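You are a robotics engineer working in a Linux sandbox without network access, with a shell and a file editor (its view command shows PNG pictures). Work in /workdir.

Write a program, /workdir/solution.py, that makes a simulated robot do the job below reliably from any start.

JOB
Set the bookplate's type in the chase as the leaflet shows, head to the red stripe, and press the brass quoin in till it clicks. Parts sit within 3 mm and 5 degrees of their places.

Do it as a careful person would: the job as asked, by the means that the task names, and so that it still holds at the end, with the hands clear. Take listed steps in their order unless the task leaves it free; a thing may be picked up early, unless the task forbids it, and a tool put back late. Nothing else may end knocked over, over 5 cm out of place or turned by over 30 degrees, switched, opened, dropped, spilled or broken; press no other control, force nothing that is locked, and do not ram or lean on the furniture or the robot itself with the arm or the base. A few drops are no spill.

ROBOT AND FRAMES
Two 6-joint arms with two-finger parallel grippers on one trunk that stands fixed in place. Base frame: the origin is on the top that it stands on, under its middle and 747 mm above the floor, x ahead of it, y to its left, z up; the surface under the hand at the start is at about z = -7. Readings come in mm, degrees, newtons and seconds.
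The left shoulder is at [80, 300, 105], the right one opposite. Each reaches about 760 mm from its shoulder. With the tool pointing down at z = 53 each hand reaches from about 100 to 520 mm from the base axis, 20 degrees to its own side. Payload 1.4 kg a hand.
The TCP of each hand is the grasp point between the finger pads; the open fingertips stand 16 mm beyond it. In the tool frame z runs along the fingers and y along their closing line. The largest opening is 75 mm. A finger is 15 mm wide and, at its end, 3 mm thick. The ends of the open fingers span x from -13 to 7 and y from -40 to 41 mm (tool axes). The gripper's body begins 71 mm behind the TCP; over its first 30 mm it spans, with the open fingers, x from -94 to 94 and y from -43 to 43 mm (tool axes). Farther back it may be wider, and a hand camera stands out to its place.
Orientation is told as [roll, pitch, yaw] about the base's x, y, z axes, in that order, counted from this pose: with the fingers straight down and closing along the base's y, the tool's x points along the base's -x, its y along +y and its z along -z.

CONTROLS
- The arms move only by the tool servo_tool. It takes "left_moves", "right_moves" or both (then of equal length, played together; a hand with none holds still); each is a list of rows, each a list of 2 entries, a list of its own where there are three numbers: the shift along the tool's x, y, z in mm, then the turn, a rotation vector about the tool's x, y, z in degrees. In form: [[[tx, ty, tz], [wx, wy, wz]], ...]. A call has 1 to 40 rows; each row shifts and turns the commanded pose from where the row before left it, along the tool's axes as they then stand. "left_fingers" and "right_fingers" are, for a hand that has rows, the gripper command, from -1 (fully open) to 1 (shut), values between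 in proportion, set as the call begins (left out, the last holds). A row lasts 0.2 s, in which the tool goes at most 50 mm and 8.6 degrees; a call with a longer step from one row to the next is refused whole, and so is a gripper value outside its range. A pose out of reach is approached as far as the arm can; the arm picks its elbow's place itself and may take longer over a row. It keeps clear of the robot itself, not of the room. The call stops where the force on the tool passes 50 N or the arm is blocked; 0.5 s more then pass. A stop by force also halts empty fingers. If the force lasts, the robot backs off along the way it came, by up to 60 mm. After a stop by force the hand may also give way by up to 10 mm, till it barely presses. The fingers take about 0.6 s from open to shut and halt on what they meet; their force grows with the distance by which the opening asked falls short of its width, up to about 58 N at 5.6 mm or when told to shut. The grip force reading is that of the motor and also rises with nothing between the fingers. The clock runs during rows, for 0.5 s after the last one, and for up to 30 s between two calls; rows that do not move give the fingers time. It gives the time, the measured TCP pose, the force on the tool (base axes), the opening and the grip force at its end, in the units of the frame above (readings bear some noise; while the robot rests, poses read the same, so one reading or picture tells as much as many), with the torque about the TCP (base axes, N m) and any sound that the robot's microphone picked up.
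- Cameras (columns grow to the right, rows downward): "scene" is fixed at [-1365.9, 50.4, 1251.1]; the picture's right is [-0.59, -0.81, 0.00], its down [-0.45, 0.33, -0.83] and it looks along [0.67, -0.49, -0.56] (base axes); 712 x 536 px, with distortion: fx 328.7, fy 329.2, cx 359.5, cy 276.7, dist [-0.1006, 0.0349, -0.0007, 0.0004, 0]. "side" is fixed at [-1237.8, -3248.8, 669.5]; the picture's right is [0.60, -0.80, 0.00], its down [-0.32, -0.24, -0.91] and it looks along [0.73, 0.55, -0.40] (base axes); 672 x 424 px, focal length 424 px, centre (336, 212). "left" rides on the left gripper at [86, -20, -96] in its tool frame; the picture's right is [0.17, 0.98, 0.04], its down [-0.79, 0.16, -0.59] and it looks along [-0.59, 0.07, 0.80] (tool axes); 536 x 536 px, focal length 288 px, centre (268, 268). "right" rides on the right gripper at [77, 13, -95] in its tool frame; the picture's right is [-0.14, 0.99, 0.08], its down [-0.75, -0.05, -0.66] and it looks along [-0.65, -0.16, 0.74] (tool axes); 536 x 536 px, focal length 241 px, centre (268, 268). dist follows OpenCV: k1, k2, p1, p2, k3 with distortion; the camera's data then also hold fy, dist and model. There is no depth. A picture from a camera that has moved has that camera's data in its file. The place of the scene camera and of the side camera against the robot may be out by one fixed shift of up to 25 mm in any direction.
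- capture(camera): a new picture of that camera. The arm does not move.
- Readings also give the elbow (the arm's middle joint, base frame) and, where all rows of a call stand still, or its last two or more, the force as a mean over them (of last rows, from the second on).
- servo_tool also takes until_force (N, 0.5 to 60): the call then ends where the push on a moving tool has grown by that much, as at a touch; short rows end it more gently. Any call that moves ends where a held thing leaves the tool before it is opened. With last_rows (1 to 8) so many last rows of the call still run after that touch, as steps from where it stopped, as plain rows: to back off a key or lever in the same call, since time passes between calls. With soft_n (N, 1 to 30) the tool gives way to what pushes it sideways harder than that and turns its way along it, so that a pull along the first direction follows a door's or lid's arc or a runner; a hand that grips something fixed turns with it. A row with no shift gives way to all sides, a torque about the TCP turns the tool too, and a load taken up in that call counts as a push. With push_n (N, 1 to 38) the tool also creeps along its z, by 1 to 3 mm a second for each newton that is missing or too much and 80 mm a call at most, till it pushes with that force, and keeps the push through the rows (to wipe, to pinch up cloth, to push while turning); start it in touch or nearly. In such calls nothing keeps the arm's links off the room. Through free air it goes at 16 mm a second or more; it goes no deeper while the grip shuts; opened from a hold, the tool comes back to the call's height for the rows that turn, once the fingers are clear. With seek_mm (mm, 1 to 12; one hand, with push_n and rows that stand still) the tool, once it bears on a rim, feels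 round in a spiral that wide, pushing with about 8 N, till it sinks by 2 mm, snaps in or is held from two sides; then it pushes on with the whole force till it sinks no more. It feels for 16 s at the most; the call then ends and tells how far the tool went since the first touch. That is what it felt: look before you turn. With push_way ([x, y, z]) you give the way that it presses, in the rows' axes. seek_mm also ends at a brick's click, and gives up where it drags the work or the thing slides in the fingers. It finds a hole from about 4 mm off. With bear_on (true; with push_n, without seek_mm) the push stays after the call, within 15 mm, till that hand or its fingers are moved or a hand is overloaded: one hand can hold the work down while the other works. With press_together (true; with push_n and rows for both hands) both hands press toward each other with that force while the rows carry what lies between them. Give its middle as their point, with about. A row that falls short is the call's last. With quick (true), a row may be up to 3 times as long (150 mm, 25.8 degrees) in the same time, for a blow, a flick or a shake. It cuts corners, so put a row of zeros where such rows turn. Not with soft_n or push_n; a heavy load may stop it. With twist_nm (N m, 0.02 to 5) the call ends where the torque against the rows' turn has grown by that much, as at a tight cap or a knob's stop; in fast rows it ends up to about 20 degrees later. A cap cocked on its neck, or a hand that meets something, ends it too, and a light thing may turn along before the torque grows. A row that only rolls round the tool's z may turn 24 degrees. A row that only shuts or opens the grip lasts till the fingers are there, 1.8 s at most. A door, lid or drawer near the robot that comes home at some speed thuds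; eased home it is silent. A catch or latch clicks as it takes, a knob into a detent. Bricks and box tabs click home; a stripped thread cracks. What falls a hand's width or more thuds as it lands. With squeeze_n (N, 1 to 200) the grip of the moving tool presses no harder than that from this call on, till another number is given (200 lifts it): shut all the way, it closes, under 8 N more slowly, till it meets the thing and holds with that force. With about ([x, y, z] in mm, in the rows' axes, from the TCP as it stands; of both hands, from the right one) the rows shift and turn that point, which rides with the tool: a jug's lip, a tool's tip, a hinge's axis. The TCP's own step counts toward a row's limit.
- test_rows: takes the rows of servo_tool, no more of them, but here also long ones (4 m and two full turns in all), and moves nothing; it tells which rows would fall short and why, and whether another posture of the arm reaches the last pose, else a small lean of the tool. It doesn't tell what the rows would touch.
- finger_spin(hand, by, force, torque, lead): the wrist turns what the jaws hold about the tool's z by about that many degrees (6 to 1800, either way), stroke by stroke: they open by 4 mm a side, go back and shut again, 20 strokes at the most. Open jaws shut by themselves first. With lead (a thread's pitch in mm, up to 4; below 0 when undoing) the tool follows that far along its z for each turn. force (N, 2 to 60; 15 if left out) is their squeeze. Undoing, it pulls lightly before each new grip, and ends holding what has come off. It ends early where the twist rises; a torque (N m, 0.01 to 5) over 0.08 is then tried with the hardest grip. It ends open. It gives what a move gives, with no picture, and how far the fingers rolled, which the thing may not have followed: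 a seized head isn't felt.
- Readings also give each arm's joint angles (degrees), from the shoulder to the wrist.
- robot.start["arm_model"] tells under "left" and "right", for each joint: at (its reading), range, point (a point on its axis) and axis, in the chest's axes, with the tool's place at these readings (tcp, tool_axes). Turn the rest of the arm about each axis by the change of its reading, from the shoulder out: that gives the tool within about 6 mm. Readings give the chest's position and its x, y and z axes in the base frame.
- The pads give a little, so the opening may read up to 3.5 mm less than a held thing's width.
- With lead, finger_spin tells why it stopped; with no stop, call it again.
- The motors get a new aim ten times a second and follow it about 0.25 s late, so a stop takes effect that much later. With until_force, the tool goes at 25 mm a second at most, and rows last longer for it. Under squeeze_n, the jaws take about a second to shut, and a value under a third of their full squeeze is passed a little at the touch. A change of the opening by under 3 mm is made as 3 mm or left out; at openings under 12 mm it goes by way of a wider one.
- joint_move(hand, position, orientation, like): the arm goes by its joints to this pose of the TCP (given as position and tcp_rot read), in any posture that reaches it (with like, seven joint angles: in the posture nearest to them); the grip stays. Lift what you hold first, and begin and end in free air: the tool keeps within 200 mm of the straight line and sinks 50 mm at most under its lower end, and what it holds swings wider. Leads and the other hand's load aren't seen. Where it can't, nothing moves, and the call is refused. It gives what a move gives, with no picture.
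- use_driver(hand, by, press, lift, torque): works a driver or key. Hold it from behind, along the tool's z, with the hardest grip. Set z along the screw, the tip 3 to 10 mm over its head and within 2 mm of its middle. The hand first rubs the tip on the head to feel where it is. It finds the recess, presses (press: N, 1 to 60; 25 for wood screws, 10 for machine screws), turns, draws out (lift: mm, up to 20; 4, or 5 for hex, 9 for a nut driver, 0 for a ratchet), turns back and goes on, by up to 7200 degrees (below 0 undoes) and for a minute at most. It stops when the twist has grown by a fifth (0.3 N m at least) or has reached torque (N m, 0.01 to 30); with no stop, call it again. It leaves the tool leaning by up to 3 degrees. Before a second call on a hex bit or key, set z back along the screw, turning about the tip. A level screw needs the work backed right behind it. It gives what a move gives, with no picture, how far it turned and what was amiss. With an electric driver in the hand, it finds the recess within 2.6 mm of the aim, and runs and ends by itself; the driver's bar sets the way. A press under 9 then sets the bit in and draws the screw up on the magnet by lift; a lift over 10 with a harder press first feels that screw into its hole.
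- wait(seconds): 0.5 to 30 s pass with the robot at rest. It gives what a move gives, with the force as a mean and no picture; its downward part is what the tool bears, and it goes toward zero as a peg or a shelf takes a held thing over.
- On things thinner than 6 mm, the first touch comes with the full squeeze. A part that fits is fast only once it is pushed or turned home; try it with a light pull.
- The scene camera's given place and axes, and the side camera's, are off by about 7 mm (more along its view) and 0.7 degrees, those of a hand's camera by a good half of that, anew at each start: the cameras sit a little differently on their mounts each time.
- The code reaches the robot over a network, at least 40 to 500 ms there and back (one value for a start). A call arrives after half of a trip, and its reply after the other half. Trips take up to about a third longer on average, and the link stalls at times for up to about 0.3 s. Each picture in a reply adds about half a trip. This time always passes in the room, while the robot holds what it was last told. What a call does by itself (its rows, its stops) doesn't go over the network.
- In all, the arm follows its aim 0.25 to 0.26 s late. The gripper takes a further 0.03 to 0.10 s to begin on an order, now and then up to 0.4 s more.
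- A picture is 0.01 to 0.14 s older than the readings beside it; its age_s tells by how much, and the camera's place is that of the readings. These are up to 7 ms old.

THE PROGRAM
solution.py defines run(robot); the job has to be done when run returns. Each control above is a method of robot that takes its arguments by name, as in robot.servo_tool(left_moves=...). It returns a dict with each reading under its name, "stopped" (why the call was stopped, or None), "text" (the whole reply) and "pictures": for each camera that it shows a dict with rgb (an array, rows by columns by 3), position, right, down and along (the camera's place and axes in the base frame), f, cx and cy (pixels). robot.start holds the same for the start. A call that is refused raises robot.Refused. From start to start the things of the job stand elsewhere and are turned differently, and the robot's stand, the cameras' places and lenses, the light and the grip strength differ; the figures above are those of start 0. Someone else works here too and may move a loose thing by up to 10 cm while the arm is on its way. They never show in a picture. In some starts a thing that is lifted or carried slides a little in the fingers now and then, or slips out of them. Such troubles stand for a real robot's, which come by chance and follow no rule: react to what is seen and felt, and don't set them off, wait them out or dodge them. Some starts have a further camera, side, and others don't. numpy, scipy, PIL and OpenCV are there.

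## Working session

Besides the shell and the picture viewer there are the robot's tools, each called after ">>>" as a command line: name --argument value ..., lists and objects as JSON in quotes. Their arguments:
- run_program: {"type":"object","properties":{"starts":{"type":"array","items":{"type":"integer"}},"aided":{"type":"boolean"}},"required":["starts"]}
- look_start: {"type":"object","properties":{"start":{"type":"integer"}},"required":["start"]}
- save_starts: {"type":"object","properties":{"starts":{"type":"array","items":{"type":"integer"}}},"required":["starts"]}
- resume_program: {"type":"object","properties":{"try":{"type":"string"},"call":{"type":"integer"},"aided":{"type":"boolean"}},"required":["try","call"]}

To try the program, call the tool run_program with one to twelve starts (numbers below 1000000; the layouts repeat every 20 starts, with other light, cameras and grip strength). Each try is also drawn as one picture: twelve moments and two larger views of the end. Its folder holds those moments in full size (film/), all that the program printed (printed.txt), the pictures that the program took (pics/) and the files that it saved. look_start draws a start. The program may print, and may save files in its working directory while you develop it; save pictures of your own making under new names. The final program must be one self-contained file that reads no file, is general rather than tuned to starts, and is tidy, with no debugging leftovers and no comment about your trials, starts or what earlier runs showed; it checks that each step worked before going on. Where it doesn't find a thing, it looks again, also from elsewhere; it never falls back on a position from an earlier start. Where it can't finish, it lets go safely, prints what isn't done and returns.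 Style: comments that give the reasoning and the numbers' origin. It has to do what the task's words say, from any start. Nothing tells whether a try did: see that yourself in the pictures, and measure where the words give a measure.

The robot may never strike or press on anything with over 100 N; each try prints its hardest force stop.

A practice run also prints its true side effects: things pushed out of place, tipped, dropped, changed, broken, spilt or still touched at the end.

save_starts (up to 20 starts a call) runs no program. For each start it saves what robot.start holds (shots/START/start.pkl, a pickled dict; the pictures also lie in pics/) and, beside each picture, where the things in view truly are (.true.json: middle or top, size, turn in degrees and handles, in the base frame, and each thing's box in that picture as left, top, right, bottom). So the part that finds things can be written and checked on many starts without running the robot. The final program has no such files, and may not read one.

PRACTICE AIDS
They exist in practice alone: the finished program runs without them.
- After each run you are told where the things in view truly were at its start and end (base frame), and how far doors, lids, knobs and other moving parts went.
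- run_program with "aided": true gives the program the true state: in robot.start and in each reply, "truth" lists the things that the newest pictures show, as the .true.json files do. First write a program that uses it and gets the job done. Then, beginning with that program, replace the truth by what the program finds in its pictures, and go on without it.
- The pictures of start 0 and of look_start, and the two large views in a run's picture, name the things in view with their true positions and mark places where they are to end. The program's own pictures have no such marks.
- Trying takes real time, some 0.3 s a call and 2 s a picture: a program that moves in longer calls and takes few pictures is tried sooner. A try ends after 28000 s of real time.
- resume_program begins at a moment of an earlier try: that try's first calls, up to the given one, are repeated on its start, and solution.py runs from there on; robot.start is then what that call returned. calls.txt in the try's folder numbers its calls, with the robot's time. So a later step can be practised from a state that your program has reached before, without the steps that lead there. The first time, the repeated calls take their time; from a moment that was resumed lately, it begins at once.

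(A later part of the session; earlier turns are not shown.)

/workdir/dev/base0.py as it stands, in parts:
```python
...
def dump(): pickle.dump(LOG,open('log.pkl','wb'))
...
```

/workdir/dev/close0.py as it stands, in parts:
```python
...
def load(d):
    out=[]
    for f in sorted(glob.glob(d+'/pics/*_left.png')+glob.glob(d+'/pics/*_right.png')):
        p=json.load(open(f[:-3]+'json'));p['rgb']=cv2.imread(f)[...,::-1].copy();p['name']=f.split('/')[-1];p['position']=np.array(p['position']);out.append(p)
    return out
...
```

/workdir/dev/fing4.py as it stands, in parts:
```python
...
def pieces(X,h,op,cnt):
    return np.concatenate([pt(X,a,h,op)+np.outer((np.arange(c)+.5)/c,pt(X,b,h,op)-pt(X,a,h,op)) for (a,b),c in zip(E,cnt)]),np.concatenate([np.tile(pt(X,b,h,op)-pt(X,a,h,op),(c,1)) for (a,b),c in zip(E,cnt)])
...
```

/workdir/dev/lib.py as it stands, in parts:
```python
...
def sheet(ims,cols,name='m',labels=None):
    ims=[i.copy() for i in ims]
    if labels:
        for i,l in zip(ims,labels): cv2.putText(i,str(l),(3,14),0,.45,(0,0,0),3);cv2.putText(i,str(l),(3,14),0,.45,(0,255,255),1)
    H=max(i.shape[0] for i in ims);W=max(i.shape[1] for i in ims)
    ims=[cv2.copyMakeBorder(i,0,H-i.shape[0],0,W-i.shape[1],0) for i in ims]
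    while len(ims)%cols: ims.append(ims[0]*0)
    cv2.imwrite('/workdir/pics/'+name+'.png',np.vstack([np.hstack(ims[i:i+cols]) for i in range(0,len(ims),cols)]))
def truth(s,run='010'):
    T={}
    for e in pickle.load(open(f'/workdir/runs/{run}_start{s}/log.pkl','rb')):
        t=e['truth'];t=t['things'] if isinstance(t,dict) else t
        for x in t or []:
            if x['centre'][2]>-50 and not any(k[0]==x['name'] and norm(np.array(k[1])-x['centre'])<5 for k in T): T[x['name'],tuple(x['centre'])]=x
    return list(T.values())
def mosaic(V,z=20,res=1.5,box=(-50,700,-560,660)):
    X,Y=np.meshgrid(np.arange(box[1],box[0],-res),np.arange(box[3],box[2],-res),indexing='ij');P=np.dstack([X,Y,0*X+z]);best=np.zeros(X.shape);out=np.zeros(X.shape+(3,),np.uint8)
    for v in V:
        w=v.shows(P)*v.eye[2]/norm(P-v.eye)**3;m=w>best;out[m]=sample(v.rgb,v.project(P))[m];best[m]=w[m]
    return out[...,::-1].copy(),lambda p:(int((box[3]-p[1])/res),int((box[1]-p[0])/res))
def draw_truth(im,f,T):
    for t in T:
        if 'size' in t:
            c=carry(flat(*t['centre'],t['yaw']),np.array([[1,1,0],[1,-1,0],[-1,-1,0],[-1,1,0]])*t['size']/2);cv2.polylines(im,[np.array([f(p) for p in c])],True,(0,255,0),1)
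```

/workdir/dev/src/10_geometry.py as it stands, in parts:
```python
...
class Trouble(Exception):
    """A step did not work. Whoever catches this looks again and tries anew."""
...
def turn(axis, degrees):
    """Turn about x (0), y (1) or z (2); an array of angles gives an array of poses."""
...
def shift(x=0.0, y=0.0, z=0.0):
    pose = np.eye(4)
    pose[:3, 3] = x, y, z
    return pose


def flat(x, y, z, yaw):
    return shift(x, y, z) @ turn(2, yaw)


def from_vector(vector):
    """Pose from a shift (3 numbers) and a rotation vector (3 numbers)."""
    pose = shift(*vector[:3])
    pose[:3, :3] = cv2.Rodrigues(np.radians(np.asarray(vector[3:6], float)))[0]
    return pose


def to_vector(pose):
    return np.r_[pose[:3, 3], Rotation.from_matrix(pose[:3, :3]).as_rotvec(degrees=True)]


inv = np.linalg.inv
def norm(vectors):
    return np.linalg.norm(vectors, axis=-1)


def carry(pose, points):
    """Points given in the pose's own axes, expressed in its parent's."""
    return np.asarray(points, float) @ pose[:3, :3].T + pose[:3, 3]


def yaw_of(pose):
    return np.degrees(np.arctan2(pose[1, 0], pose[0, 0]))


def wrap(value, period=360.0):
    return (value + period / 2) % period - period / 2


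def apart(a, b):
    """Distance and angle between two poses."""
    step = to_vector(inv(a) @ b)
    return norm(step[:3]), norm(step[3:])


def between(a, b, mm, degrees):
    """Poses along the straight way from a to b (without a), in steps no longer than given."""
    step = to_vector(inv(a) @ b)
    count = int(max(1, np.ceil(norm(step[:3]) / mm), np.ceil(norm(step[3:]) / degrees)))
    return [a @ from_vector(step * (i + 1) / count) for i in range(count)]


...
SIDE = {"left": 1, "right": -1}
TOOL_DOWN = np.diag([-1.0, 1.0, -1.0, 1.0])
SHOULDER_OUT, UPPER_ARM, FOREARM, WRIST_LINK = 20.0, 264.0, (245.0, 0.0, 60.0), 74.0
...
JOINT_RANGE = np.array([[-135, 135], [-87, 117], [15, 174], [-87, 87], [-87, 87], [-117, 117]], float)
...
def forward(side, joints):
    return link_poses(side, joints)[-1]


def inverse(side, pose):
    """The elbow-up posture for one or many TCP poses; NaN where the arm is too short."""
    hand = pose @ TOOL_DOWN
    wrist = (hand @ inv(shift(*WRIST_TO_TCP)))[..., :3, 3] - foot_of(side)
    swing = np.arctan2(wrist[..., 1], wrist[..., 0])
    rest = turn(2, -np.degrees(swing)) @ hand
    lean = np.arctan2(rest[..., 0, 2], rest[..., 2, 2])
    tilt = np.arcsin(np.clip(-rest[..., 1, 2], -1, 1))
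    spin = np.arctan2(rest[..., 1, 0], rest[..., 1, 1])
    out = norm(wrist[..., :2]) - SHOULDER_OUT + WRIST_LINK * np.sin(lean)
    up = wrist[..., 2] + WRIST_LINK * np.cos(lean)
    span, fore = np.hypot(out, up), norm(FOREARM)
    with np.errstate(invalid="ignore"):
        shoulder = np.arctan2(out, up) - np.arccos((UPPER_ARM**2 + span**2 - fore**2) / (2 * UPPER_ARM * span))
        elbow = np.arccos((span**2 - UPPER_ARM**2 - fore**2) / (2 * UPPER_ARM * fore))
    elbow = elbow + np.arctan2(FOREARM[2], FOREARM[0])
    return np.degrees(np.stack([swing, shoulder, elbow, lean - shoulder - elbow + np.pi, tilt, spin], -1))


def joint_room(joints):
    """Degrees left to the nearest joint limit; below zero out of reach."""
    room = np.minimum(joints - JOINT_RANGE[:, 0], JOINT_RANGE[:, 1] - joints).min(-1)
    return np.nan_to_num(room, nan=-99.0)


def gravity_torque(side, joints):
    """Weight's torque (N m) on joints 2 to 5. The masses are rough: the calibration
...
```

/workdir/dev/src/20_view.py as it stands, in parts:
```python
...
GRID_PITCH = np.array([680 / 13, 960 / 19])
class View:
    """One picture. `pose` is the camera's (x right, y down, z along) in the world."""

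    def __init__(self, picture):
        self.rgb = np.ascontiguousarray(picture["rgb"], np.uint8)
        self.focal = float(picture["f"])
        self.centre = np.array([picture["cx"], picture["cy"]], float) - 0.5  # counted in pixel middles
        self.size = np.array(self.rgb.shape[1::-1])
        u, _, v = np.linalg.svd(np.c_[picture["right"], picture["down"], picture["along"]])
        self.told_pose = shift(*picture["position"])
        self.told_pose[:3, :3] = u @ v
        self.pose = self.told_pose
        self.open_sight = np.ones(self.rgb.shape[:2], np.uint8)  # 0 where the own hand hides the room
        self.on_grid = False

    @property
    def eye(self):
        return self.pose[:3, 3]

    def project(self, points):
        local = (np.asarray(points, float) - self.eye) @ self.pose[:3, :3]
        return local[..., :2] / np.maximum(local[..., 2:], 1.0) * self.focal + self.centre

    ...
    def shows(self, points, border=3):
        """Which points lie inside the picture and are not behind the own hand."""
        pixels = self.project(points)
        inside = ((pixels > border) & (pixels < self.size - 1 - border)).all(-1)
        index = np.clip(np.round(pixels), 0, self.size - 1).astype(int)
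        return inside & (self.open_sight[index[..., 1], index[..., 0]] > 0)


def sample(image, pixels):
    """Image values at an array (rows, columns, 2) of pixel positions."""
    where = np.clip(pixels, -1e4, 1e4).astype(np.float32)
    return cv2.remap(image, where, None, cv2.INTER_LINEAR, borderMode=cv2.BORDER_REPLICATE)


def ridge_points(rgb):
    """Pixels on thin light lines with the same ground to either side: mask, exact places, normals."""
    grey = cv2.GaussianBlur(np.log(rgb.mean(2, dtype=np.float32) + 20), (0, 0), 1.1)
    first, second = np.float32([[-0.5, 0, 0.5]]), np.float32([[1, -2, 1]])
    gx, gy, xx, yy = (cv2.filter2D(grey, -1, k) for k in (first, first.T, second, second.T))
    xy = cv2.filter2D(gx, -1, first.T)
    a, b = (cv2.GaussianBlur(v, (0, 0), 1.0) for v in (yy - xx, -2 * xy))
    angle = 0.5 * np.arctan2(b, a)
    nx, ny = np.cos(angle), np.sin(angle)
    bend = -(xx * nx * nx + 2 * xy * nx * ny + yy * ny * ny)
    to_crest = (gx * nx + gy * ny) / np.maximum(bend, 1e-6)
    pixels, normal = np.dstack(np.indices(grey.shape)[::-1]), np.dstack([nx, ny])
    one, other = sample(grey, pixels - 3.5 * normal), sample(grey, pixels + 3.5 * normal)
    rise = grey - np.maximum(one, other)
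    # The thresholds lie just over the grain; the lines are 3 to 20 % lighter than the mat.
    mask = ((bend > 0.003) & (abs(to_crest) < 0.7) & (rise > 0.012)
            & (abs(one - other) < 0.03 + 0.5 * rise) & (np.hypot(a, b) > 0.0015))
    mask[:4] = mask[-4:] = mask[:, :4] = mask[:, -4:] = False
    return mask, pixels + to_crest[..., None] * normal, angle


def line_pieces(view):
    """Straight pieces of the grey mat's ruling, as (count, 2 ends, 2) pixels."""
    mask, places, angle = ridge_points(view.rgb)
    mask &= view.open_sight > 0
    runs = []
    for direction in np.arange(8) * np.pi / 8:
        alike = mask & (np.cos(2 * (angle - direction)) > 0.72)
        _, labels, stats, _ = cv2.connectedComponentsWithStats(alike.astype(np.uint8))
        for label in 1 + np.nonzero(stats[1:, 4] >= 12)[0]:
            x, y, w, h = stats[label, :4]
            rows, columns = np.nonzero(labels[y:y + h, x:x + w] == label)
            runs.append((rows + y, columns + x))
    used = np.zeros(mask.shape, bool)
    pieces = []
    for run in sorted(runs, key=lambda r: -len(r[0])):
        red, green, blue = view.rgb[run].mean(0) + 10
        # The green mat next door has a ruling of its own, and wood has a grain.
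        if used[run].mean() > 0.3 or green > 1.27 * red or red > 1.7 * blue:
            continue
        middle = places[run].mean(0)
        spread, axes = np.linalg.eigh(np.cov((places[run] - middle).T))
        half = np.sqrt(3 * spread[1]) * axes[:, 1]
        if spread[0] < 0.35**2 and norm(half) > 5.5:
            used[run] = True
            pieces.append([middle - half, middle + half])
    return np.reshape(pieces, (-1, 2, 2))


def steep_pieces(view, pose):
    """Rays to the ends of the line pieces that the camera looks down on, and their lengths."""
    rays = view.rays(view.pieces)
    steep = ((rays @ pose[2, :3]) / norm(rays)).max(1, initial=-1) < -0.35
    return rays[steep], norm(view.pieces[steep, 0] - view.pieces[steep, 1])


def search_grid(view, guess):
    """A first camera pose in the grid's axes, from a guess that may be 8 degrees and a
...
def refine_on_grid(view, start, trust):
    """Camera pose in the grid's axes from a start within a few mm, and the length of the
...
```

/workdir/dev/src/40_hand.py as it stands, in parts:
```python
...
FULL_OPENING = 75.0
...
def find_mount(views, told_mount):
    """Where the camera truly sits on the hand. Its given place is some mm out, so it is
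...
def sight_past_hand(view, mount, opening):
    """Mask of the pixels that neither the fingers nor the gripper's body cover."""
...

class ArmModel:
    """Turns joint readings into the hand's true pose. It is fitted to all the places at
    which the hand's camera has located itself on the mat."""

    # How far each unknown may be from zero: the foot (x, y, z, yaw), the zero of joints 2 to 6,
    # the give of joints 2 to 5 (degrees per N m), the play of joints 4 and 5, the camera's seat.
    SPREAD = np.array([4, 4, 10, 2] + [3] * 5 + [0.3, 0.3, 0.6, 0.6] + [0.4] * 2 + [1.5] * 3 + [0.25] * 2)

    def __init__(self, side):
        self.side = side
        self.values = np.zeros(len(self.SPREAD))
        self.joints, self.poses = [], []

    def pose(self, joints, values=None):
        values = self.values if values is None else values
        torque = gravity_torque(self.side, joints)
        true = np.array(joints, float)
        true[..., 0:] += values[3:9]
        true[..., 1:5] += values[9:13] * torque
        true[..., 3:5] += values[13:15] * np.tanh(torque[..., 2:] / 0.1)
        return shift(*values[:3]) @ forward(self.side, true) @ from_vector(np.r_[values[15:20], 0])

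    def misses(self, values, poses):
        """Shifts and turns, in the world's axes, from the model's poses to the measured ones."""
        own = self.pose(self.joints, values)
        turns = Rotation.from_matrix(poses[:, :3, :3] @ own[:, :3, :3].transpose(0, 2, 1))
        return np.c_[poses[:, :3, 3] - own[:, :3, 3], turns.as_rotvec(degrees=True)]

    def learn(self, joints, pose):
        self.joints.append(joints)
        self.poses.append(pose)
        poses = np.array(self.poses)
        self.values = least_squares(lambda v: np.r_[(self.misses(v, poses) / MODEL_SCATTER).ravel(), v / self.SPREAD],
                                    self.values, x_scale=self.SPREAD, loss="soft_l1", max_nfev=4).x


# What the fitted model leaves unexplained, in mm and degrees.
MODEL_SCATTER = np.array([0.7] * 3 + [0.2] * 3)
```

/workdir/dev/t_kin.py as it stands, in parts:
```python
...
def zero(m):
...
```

View /workdir/pics/m.png

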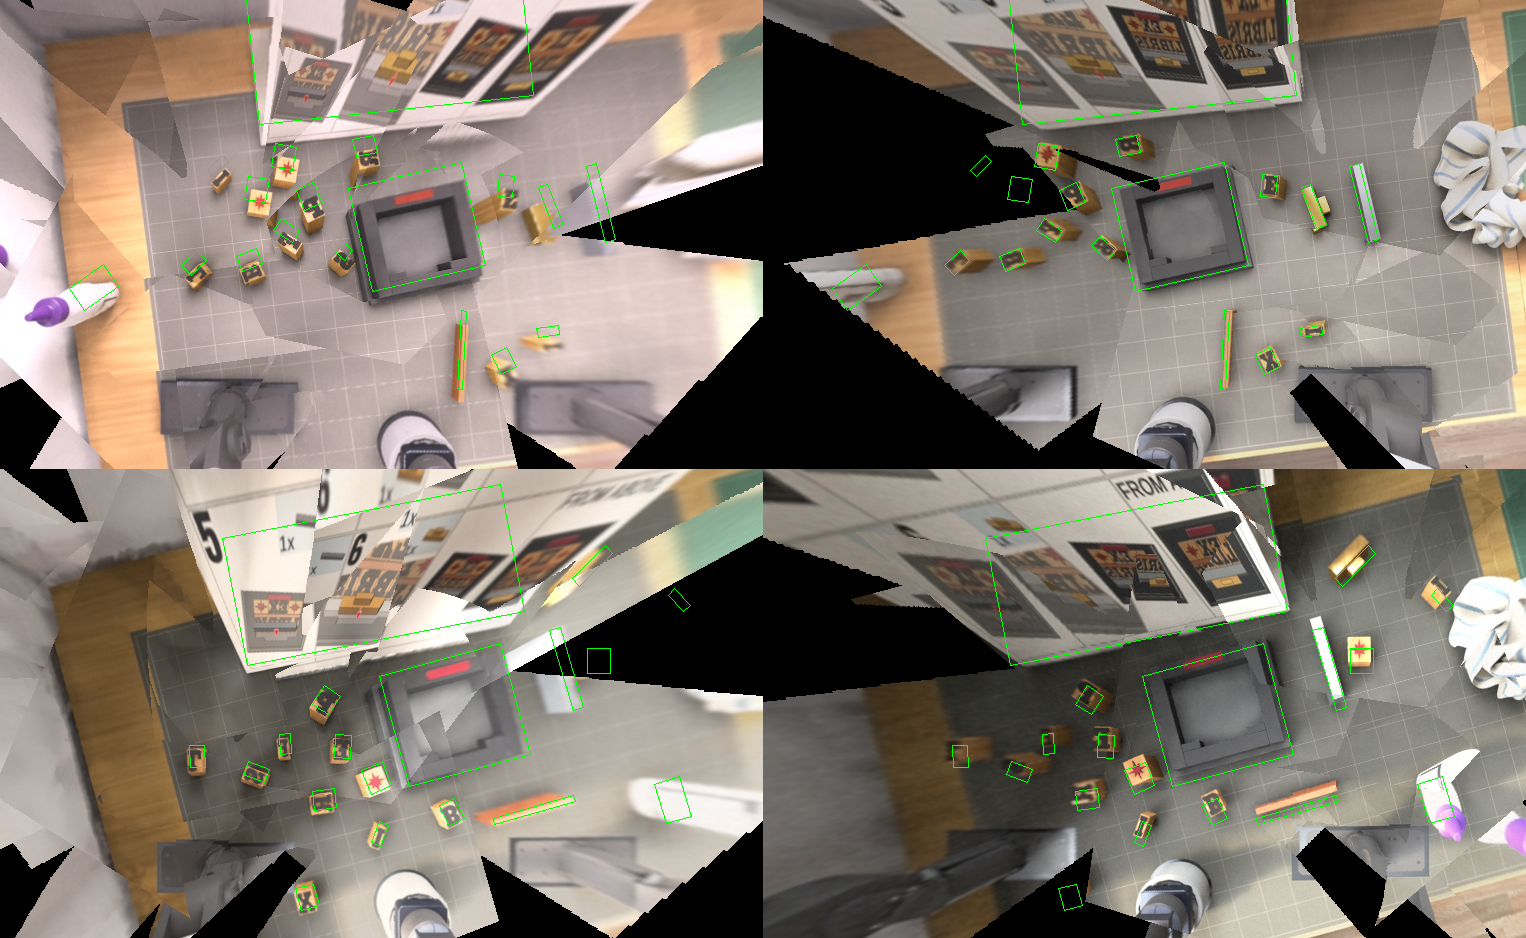

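```bash
cd /workdir/dev; python3 - <<'E'
import re
p='src/20_view.py';s=open(p).read()
s=s.replace('''        self.on_grid = False

''','''        self.tint = np.zeros(2)  # the hue in which this camera shows the grey mat
        self.on_grid = False

''')
s=s.replace('''def ridge_points(rgb):''','''def hue(rgb):
    """Red against green and green against blue, as logarithms: these hardly change with the light."""
    levels = np.log(np.float32(rgb) + 12)
    return levels[..., :2] - levels[..., 1:]


def ridge_points(rgb):''')
s=s.replace('''    """Straight pieces of the grey mat's ruling, as (count, 2 ends, 2) pixels."""''','''    """Straight pieces of thin light lines, as (count, 2 ends, 2) pixels, and their hues."""''')
s=s.replace('''    pieces = []
    for run in sorted(runs, key=lambda r: -len(r[0])):
        red, green, blue = view.rgb[run].mean(0) + 10
        # The green mat next door has a ruling of its own, and wood has a grain.
        if used[run].mean() > 0.3 or green > 1.27 * red or red > 1.7 * blue:
            continue
''','''    pieces, colours = [], []
    for run in sorted(runs, key=lambda r: -len(r[0])):
        if used[run].mean() > 0.3:
            continue
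''')
s=s.replace('''            pieces.append([middle - half, middle + half])
    return np.reshape(pieces, (-1, 2, 2))''','''            pieces.append([middle - half, middle + half])
            colours.append(view.rgb[run].mean(0))
    return np.reshape(pieces, (-1, 2, 2)), hue(np.reshape(colours, (-1, 3)))''')
s=s.replace('''    """Rays to the ends of the line pieces that the camera looks down on, and their lengths."""
    rays = view.rays(view.pieces)
    steep = ((rays @ pose[2, :3]) / norm(rays)).max(1, initial=-1) < -0.35
''','''    """Rays to the ends of the grey line pieces that the camera looks down on, and their lengths.
    (The green mat next door has a ruling of its own, and wood has a grain.)"""
    rays = view.rays(view.pieces)
    steep = ((rays @ pose[2, :3]) / norm(rays)).max(1, initial=-1) < -0.35
    steep &= norm((view.piece_hues - view.tint) / [0.12, 0.25]) < 1
''')
s=s.replace('''        self.on_grid = False

''','''        self.pieces, self.piece_hues = line_pieces(self)
        self.on_grid = False

''')
s=s.replace('''    def __init__(self, picture):
        self.rgb''','''    def __init__(self, picture):
        self.rgb''')
s=s.replace('''    mask, places, angle = ridge_points(view.rgb)
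    mask &= view.open_sight > 0
''','''    mask, places, angle = ridge_points(rgb)
''').replace('def line_pieces(view):','def line_pieces(rgb):').replace('line_pieces(self)','line_pieces(self.rgb)')
s=s.replace('''    steep &= norm((view.piece_hues - view.tint) / [0.12, 0.25]) < 1
''','''    steep &= norm((view.piece_hues - view.tint) / [0.12, 0.25]) < 1
    steep &= view.open_sight[tuple(np.round(view.pieces.mean(1)).astype(int).T[::-1])] > 0
''')
open(p,'w').write(s)
p='src/40_hand.py';s=open(p).read()
s=s[:s.index('class ArmModel')]+'''class ArmModel:
    """Turns joint readings into the hand's true pose. It is fitted to all the places at
    which the hand's camera has located itself on the mat."""

    # How far each unknown may be from zero: the foot's place, the zeros of the six joints, the
    # give of joints 2 to 5 (degrees per N m), the play of joints 4 and 5, the fingers' seat.
    SPREAD = np.array([10.0] * 3 + [3] * 6 + [0.3, 0.3, 1, 1] + [0.4] * 2 + [1.5] * 3 + [0.25] * 2)
    # What the fitted model leaves unexplained, in mm and degrees; mostly play in the wrist.
    SCATTER = np.array([1.0, 1.0, 0.6, 0.3, 0.3, 0.2])

    def __init__(self, side):
        self.side = side
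        self.values = np.zeros(len(self.SPREAD))
        self.joints, self.poses = [], []

    def pose(self, joints, values=None):
        values = self.values if values is None else values
        torque = gravity_torque(self.side, joints)
        true = np.add(joints, values[3:9])
        true[..., 1:5] += values[9:13] * torque
        true[..., 3:5] += values[13:15] * np.tanh(torque[..., 2:] / 0.2)
        return shift(*values[:3]) @ forward(self.side, true) @ from_vector(np.r_[values[15:], 0])

    def posture(self, pose):
        """Joint readings at which the hand truly has this pose (or these poses)."""
        aim = pose
        for _ in range(4):
            aim = aim @ inv(self.pose(inverse(self.side, aim, stretch=True))) @ pose
        return inverse(self.side, aim)

    def misses(self, values, joints, poses):
        """Shifts and turns, in the world's axes, from the model's poses to measured ones."""
        own = self.pose(joints, values)
        turns = Rotation.from_matrix(poses[:, :3, :3] @ own[:, :3, :3].transpose(0, 2, 1))
        return np.c_[poses[:, :3, 3] - own[:, :3, 3], turns.as_rotvec(degrees=True)]

    def cost(self, values, misses):
        """Residuals for least squares; the arcsinh keeps a stray view from weighing much."""
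        return np.r_[np.arcsinh(misses / self.SCATTER).ravel(), values / self.SPREAD]

    def learn(self, joints, poses, rounds=3):
        self.joints += joints
        self.poses += poses
        joints, poses = np.array(self.joints), np.array(self.poses)
        self.values = least_squares(lambda values: self.cost(values, self.misses(values, joints, poses)),
                                    self.values, x_scale=self.SPREAD, max_nfev=rounds).x


def count_cells(model, views, mount):
    """Each view tells its place on the grid only within a cell. This finds the whole cells that
    make one arm's views agree with its readings. It gives the grid's pose as this arm has
    it and the views that agree, and leaves their poses in the grid's axes."""
    located = []
    for view in views:
        start = search_grid(view, view.pose)
        if start is not None:
            pose, support = refine_on_grid(view, start, trust=(10, 2))
            if support > GRID_SUPPORT:
                located.append((view, pose, yaw_of(view.pose @ inv(pose))))
    if len(located) < 3:
        raise Trouble("the mat's grid cannot be made out")
    views, cameras, yaws = zip(*located)
    joints, hands = np.array([view.joints for view in views]), np.array(cameras) @ inv(mount)

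    def in_cells(unknown):
        grid = turn(2, unknown[2]) @ shift(*unknown[:2])
        misses = model.misses(unknown[3:], joints, grid @ hands)
        return misses[:, :2] @ grid[:2, :2] / GRID_PITCH, misses[:, 2:]

    def cost(unknown, sideways):
        cells, rest = in_cells(unknown)
        # The grid's pose stands in for the foot's x, y and turn, so those are held at zero.
        return np.r_[model.cost(unknown[3:], np.c_[sideways * wrap(cells, 1) * GRID_PITCH, rest]),
                     unknown[[3, 4, 6]] * 10, unknown[:2] / 1e3]

    # Heights and angles first: they are not ambiguous, and they take out most of the error.
    unknown = least_squares(cost, np.r_[0, 0, np.median(yaws), model.values], args=(0,)).x
    unknown[:2] -= np.angle(np.exp(2j * np.pi * in_cells(unknown)[0]).sum(0)) / (2 * np.pi) * GRID_PITCH
    unknown = least_squares(cost, unknown, args=(1,)).x
    agreeing = []
    for view, camera, cells, rest in zip(views, cameras, *in_cells(unknown)):
        if norm(np.r_[wrap(cells, 1) * GRID_PITCH, rest[0]]) < 6 and norm(rest[1:]) < 2:
            view.pose = shift(*-np.round(cells) * GRID_PITCH) @ camera
            agreeing.append(view)
    return turn(2, unknown[2]) @ shift(*unknown[:2]), agreeing


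'''
open(p,'w').write(s)
p='src/10_geometry.py';s=open(p).read()
s=s.replace('''def inverse(side, pose):
    """The elbow-up posture for one or many TCP poses; NaN where the arm is too short."""''','''def inverse(side, pose):
    """The elbow-up posture for one or many TCP poses. Where the arm is too short it comes
    out stretched straight, which is beyond the elbow's range."""''')
s=s.replace('''    span, fore = np.hypot(out, up), norm(FOREARM)
    with np.errstate(invalid="ignore"):
        shoulder = np.arctan2(out, up) - np.arccos((UPPER_ARM**2 + span**2 - fore**2) / (2 * UPPER_ARM * span))
        elbow = np.arccos((span**2 - UPPER_ARM**2 - fore**2) / (2 * UPPER_ARM * fore))
    elbow = elbow + np.arctan2(FOREARM[2], FOREARM[0])
''','''    fore = norm(FOREARM)
    span = np.clip(np.hypot(out, up), 20, UPPER_ARM + fore - 0.01)
    shoulder = np.arctan2(out, up) - np.arccos((UPPER_ARM**2 + span**2 - fore**2) / (2 * UPPER_ARM * span))
    elbow = np.arccos((span**2 - UPPER_ARM**2 - fore**2) / (2 * UPPER_ARM * fore)) + np.arctan2(FOREARM[2], FOREARM[0])
''')
s=s.replace('''    room = np.minimum(joints - JOINT_RANGE[:, 0], JOINT_RANGE[:, 1] - joints).min(-1)
    return np.nan_to_num(room, nan=-99.0)''','''    return np.minimum(joints - JOINT_RANGE[:, 0], JOINT_RANGE[:, 1] - joints).min(-1)''')
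open(p,'w').write(s)
p='src/40_hand.py';s=open(p).read();s=s.replace(', stretch=True','');open(p,'w').write(s)
E
cat > src/50_arm.py <<'E'
# ======================================================================================
# Moving an arm and looking through its camera
# ======================================================================================

GRID_SUPPORT = 150  # pixels of line, each way, that make a view's place certain


class Arm:
    """One arm. `aim` and `read` are poses as the robot reckons them; `pose` is the true one."""

    def __init__(self, robot, side):
        self.robot, self.side = robot, side
        self.model = ArmModel(side)
        self.fix = np.eye(4)  # what the last picture showed beyond the model
        self.heard = ""
        self.take(robot.start)
        self.aim = self.read
        self.first_view = self.as_view(robot.start["pictures"][side])
        self.mount = inv(self.read) @ self.first_view.told_pose
        self.tint, self.grid = np.zeros(2), np.eye(4)

    def take(self, reply):
        roll, pitch, yaw = reply[self.side + "_tcp_rot"]
        self.read = flat(*reply[self.side + "_position"], yaw) @ turn(1, pitch) @ turn(0, roll) @ TOOL_DOWN
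        self.joints = inverse(self.side, self.read)  # finer than the joint readings' tenth of a degree
        self.opening = reply[self.side + "_opening"]

    @property
    def pose(self):
        return self.model.pose(self.joints) @ self.fix

    @property
    def lag(self):
        """From the hand to its aim, in the world's axes. The arm is soft, so this is what it
        presses with: about 2 N a mm. It is much steadier than the force reading."""
        return self.aim[:3, 3] - self.read[:3, 3]

    def follow(self, aims, opening=None, slack=8.0, **options):
        """Run through the aims, a row each. The hand may end `slack` mm from the last one."""
        if opening is not None:
            options[self.side + "_fingers"] = float(np.clip(1 - 2 * opening / FULL_OPENING, -1, 1))
        for first in range(0, len(aims), 40):
            steps = [to_vector(inv(a) @ b) for a, b in itertools.pairwise([self.aim, *aims[first:first + 40]])]
            options[self.side + "_moves"] = np.reshape(steps, (-1, 2, 3)).tolist()
            try:
                reply = self.robot.servo_tool(**options)
            except self.robot.Refused as refusal:
                raise Trouble(f"a move was refused: {refusal}")
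            self.take(reply)
            self.heard += reply["text"].lower()
            self.aim = aims[first:first + 40][-1]
            mm, degrees = apart(self.aim, self.read)
            if reply["stopped"] or mm > slack or degrees > slack / 3:
                self.aim = self.read  # after a move that fell short the robot goes on from where it is
                raise Trouble(f"the {self.side} arm fell short: {reply['stopped']}")

    def fingers(self, opening, slack=8.0):
        self.follow([self.aim] * 4, opening, slack)

    def travel(self, postures, opening=None):
        """Go through postures, straight in the joints."""
        aims = [self.aim]
        for a, b in itertools.pairwise([inverse(self.side, self.aim), *postures]):
            count = 1
            while True:
                leg = list(forward(self.side, np.linspace(a, b, count + 1)))
                longest = max(max(np.divide(apart(*pair), (32, 7))) for pair in itertools.pairwise(leg))
                if longest <= 1:
                    break
                count = int(count * longest) + 1
            aims += leg[1:]
        self.fix = np.eye(4)
        self.follow(aims[1:] + aims[-1:], opening)

    def reading_for(self, pose):
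        joints = self.model.posture(pose @ inv(self.fix))
        if joint_room(joints) < 0:
            raise Trouble(f"a pose is out of the {self.side} arm's reach")
        return forward(self.side, joints)

    def move(self, pose, step=12.0, opening=None, within=None):
        """Go straight to a true pose through free air. The joints stick, so with `within` the
        aim is then moved on by what is missing, till the hand is that near."""
        goal = self.reading_for(pose)
        self.follow(between(self.aim, goal, step, 5) + [goal], opening)
        for _ in range(4 if within else 0):
            mm, degrees = apart(self.read, goal)
            if mm < within and degrees < within:
                break
            self.follow([self.aim @ inv(self.read) @ goal] * 2)

    def nudge(self, way, step=3.0, slack=20.0, opening=None):
        """Shift the aim (world axes), also against something; gives how far the hand came."""
        before, goal = self.read[:3, 3], shift(*way) @ self.aim
        if joint_room(inverse(self.side, goal)) < -0.5:
            raise Trouble(f"a pose is out of the {self.side} arm's reach")
        self.follow(between(self.aim, goal, step, 5) + [goal], opening, slack)
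        return self.read[:3, 3] - before

    def as_view(self, picture):
        view = View(picture)
        view.joints, view.opening = self.joints, self.opening
        return view

    def snap(self):
        return self.as_view(self.robot.capture(camera=self.side)["pictures"][self.side])

    def prepare(self, view):
        view.pose, view.tint = self.model.pose(view.joints) @ self.mount, self.tint
        view.open_sight = sight_past_hand(view, self.mount, view.opening)

    def locate(self, view):
        """Place a view on the grid, if it shows enough of it and that fits the readings."""
        self.prepare(view)
        expected = inv(self.grid) @ view.pose
        pose, support = refine_on_grid(view, expected, trust=(3, 0.7))
        if support < 4 * GRID_SUPPORT and (start := search_grid(view, expected)) is not None:
            pose, support = max((pose, support), refine_on_grid(view, start, trust=(10, 2)), key=lambda r: r[1])
        mm, degrees = apart(pose, expected)
        if support > GRID_SUPPORT and mm < 22 and degrees < 4:
            view.pose, view.on_grid = self.grid @ pose, True

    def look(self):
        """A new picture, which also tells where the hand truly is."""
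        view = self.snap()
        self.locate(view)
        if view.on_grid:
            hand = view.pose @ inv(self.mount)
            if norm(np.array(self.model.joints) - self.joints).min() > 6:
                self.model.learn([self.joints], [hand])
            self.fix = inv(self.model.pose(self.joints)) @ hand
        view.pose = self.pose @ self.mount
        return view


def from_above(views, points, values):
    """Mean of the views' `values` at the points, weighted by how well each view shows them."""
    total = weights = 0.0
    for view in views:
        weight = view.shows(points) * (view.eye[2] / norm(points - view.eye) ** 3) ** 2 * 1e10
        total, weights = total + weight * sample(values(view), view.project(points)), weights + weight
    return total / (weights + 1e-3)


def warmth(view):
    """How much more orange than the mat each pixel is, 0 to 1: wood and brass stand out."""
    return np.clip((hue(view.rgb) - np.float32(view.tint)).sum(2), 0, 1)


def calibrate(arms, surveys):
    """From each arm's survey views: its camera's seat and tint, the grid's pose, the arm's model."""
    grids, groups = [], []
    for arm, views in zip(arms, surveys):
        arm.mount = find_mount(views, arm.mount)
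        arm.tint = np.median(np.concatenate([view.piece_hues[view.pieces[:, 0, 1] < view.centre[1]] for view in views
                                             if view.pose[1, 2] * SIDE[arm.side] < 0.3]), axis=0)
        for view in views:
            arm.prepare(view)
        grid, agreeing = count_cells(arm.model, views, arm.mount)
        grids.append(grid)
        groups.append(agreeing)
    # The arms can disagree by half a cell, so what both see between them decides on the cell.
    x, y = np.mgrid[50:550:4, -300:300:4]
    spots = carry(inv(grids[0]), np.dstack([x, y, 0 * x + 12]))
    first = from_above(groups[0], spots, warmth)
    nearest = np.round((carry(inv(grids[0]), [300, 0, 0]) - carry(inv(grids[1]), [300, 0, 0]))[:2] / GRID_PITCH)

    def likeness(offset):
        pair = first, from_above(groups[1], spots - np.r_[offset, 0], warmth)
        return np.multiply(*(image - cv2.GaussianBlur(image, (0, 0), 6) for image in pair)).sum()

    offset = max(((nearest + cells) * GRID_PITCH for cells in itertools.product((-1, 0, 1), repeat=2)), key=likeness)
    grid = grids[0] @ from_vector(to_vector(inv(grids[0]) @ grids[1] @ shift(*-offset)) / 2)
    for arm, views, agreeing, own in zip(arms, surveys, groups, (grid, grid @ shift(*offset))):
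        arm.grid = grid
        arm.model.learn([view.joints for view in agreeing],
                        [own @ view.pose @ inv(arm.mount) for view in agreeing], rounds=40)
        for view in views:
            arm.locate(view)


E
cat >> lib.py <<'E'
class Fake: pass
def survey(s,run='010'):
    L=pickle.load(open(f'/workdir/runs/{run}_start{s}/log.pkl','rb'));R=Fake();R.start=dict(L[0]['r']);R.start['pictures']={e['h']:e['pic'] for e in (L[0],L[2])}
    arms=[Arm(R,h) for h in SIDE];S=[]
    for a in arms:
        V=[]
        for e in L:
            if e['h']==a.side and e['r'][a.side+'_opening']>70: a.take(e['r']);V.append(a.as_view(e['pic']))
        S.append(V)
    calibrate(arms,S);return arms,S
STARTS=(101,102,103,104,106,110,112,115,116,117)
E
cat > t6.py <<'E'
from lib import *
out={};IM=[]
for s in STARTS:
    t=time.time();arms,S=survey(s);out[s]=(arms,S,truth(s))
    print(s,round(time.time()-t),[(a.tint,len(a.model.joints),''.join('%d'%v.on_grid for v in V),norm(a.model.misses(a.model.values,[v.joints for v in V],np.array([v.pose@inv(a.mount) for v in V]))[:,:3]).max().round(1),a.model.values[:3]) for a,V in zip(arms,S)])
    im,f=mosaic([v for V in S for v in V if v.on_grid],res=2.4);draw_truth(im,f,truth(s));IM.append(im)
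pickle.dump(out,open('surv.pkl','wb'));sheet(IM,3,labels=STARTS)
E
python3 t6.py
```

```text
Traceback (most recent call last):
  File "/workdir/dev/t6.py", line 4, in <module>
    t=time.time();arms,S=survey(s);out[s]=(arms,S,truth(s))
                         ~~~~~~^^^
  File "/workdir/dev/lib.py", line 42, in survey
    arms=[Arm(R,h) for h in SIDE];S=[]
          ~~~^^^^^
  File "/workdir/dev/src/50_arm.py", line 18, in __init__
    self.first_view = self.as_view(robot.start["pictures"][side])
                      ~~~~~~~~~~~~^^^^^^^^^^^^^^^^^^^^^^^^^^^^^^^
  File "/workdir/dev/src/50_arm.py", line 101, in as_view
    view = View(picture)
  File "/workdir/dev/src/20_view.py", line 23, in __init__
    self.pieces, self.piece_hues = line_pieces(self.rgb)
                                   ~~~~~~~~~~~^^^^^^^^^^
  File "/workdir/dev/src/20_view.py", line 106, in line_pieces
    colours.append(view.rgb[run].mean(0))
                   ^^^^
NameError: name 'view' is not defined. Did you mean: 'View'?
```

View /workdir/pics/m.png

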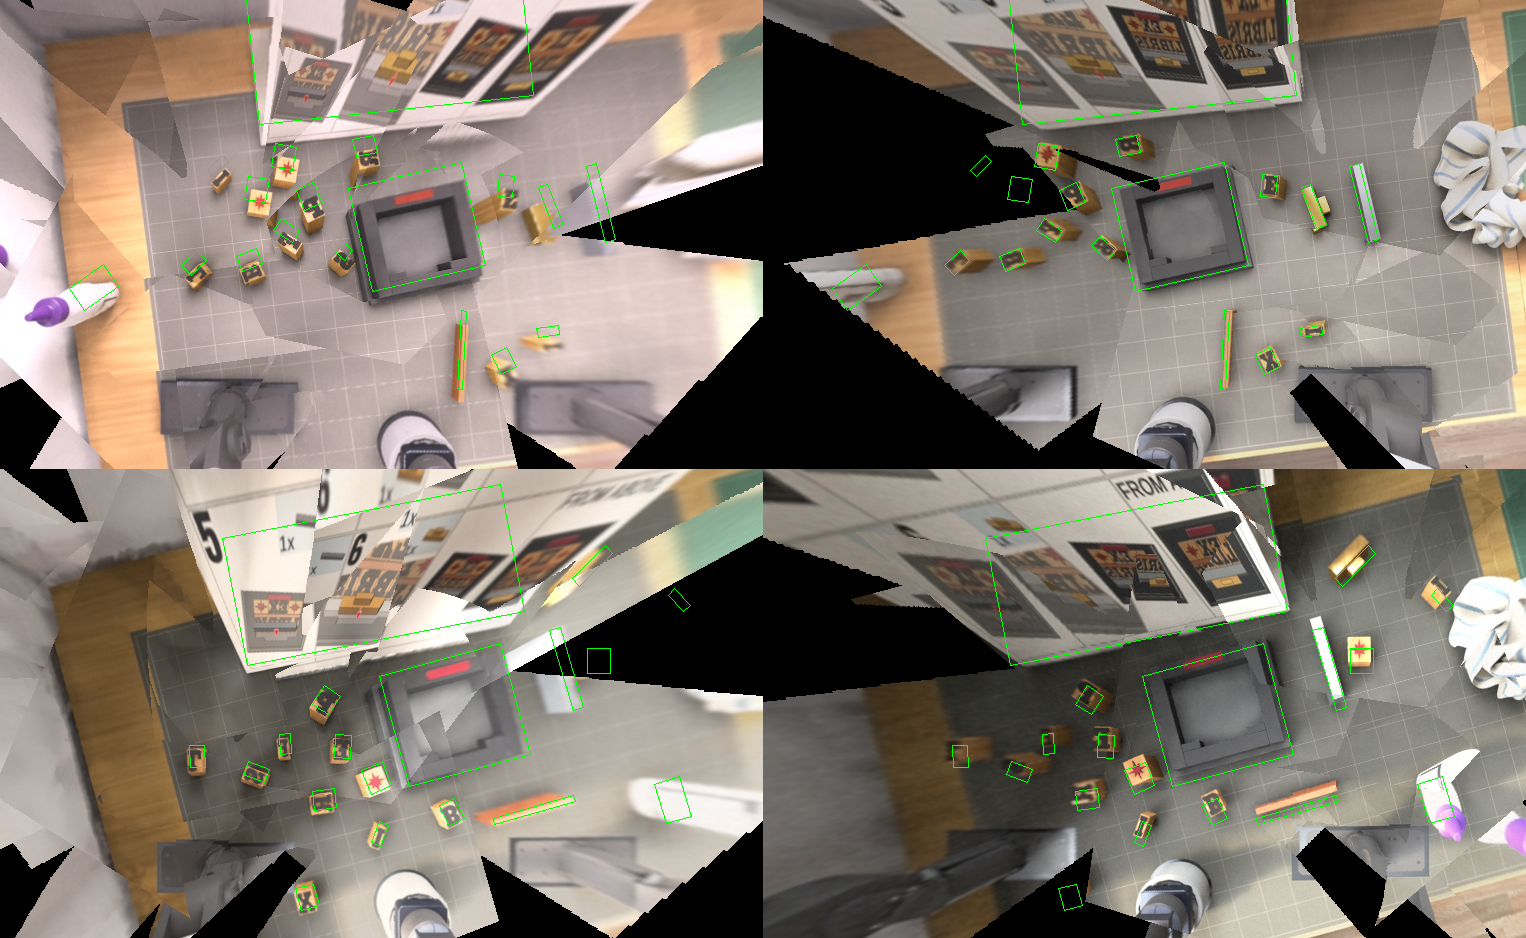

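```bash
cd /workdir/dev; sed -i 's/colours.append(view.rgb\[run\]/colours.append(rgb[run]/' src/20_view.py; rm -f ../pics/m.png; python3 t6.py
```

```text
101 5 [(array([0.09, 0.06], dtype=float32), 8, '11111111', np.float64(1.3), array([-4.4 ,  0.91,  5.2 ])), (array([-0.  ,  0.05], dtype=float32), 8, '11111111', np.float64(1.9), array([ 1.69, -0.94,  3.35]))]
102 4 [(array([0.03, 0.04], dtype=float32), 8, '11111111', np.float64(1.4), array([-4.77, -0.67, -2.14])), (array([0.02, 0.04], dtype=float32), 8, '11111111', np.float64(1.4), array([ 4.41,  0.72, -2.02]))]
103 5 [(array([ 0.07, -0.01], dtype=float32), 8, '11111111', np.float64(1.6), array([-0.2 ,  2.29,  6.83])), (array([0.06, 0.01], dtype=float32), 8, '11111111', np.float64(2.0), array([-1.56, -2.45,  5.72]))]
104 4 [(array([0.05, 0.04], dtype=float32), 8, '11111111', np.float64(1.8), array([-3.9 ,  1.54,  1.67])), (array([-0.01,  0.06], dtype=float32), 8, '11111111', np.float64(1.5), array([-0.95, -1.8 , -0.33]))]
106 4 [(array([0.01, 0.  ], dtype=float32), 8, '11111111', np.float64(1.5), array([-0.11,  0.01, -0.12])), (array([0.06, 0.05], dtype=float32), 8, '11111111', np.float64(1.3), array([-0.8 ,  0.01,  3.14]))]
110 4 [(array([0.09, 0.02], dtype=float32), 8, '11111111', np.float64(1.5), array([10.76, -0.2 ,  5.02])), (array([0.04, 0.04], dtype=float32), 8, '11111111', np.float64(1.5), array([-10.94,   0.19,   5.15]))]
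112 4 [(array([-0.01,  0.1 ], dtype=float32), 8, '11111111', np.float64(2.1), array([16.79,  0.34,  0.95])), (array([0.09, 0.04], dtype=float32), 8, '11111111', np.float64(1.1), array([-12.96,  -0.63,   2.53]))]
115 4 [(array([0.04, 0.09], dtype=float32), 8, '11111111', np.float64(1.7), array([ 8.29, -1.2 , -1.57])), (array([0.  , 0.05], dtype=float32), 8, '11111111', np.float64(1.5), array([-9.34,  1.27, -3.  ]))]
116 4 [(array([-0.02,  0.18], dtype=float32), 8, '11111111', np.float64(1.4), array([ 6.24, -0.03,  0.73])), (array([0.06, 0.04], dtype=float32), 6, '11011111', np.float64(3.0), array([-2.1 , -0.25,  1.76]))]
117 4 [(array([0.11, 0.07], dtype=float32), 8, '11111111', np.float64(1.4), array([ 2.76, -2.93, -1.02])), (array([0.09, 0.08], dtype=float32), 8, '11111111', np.float64(1.1), array([-4.93,  2.96, -2.02]))]
```

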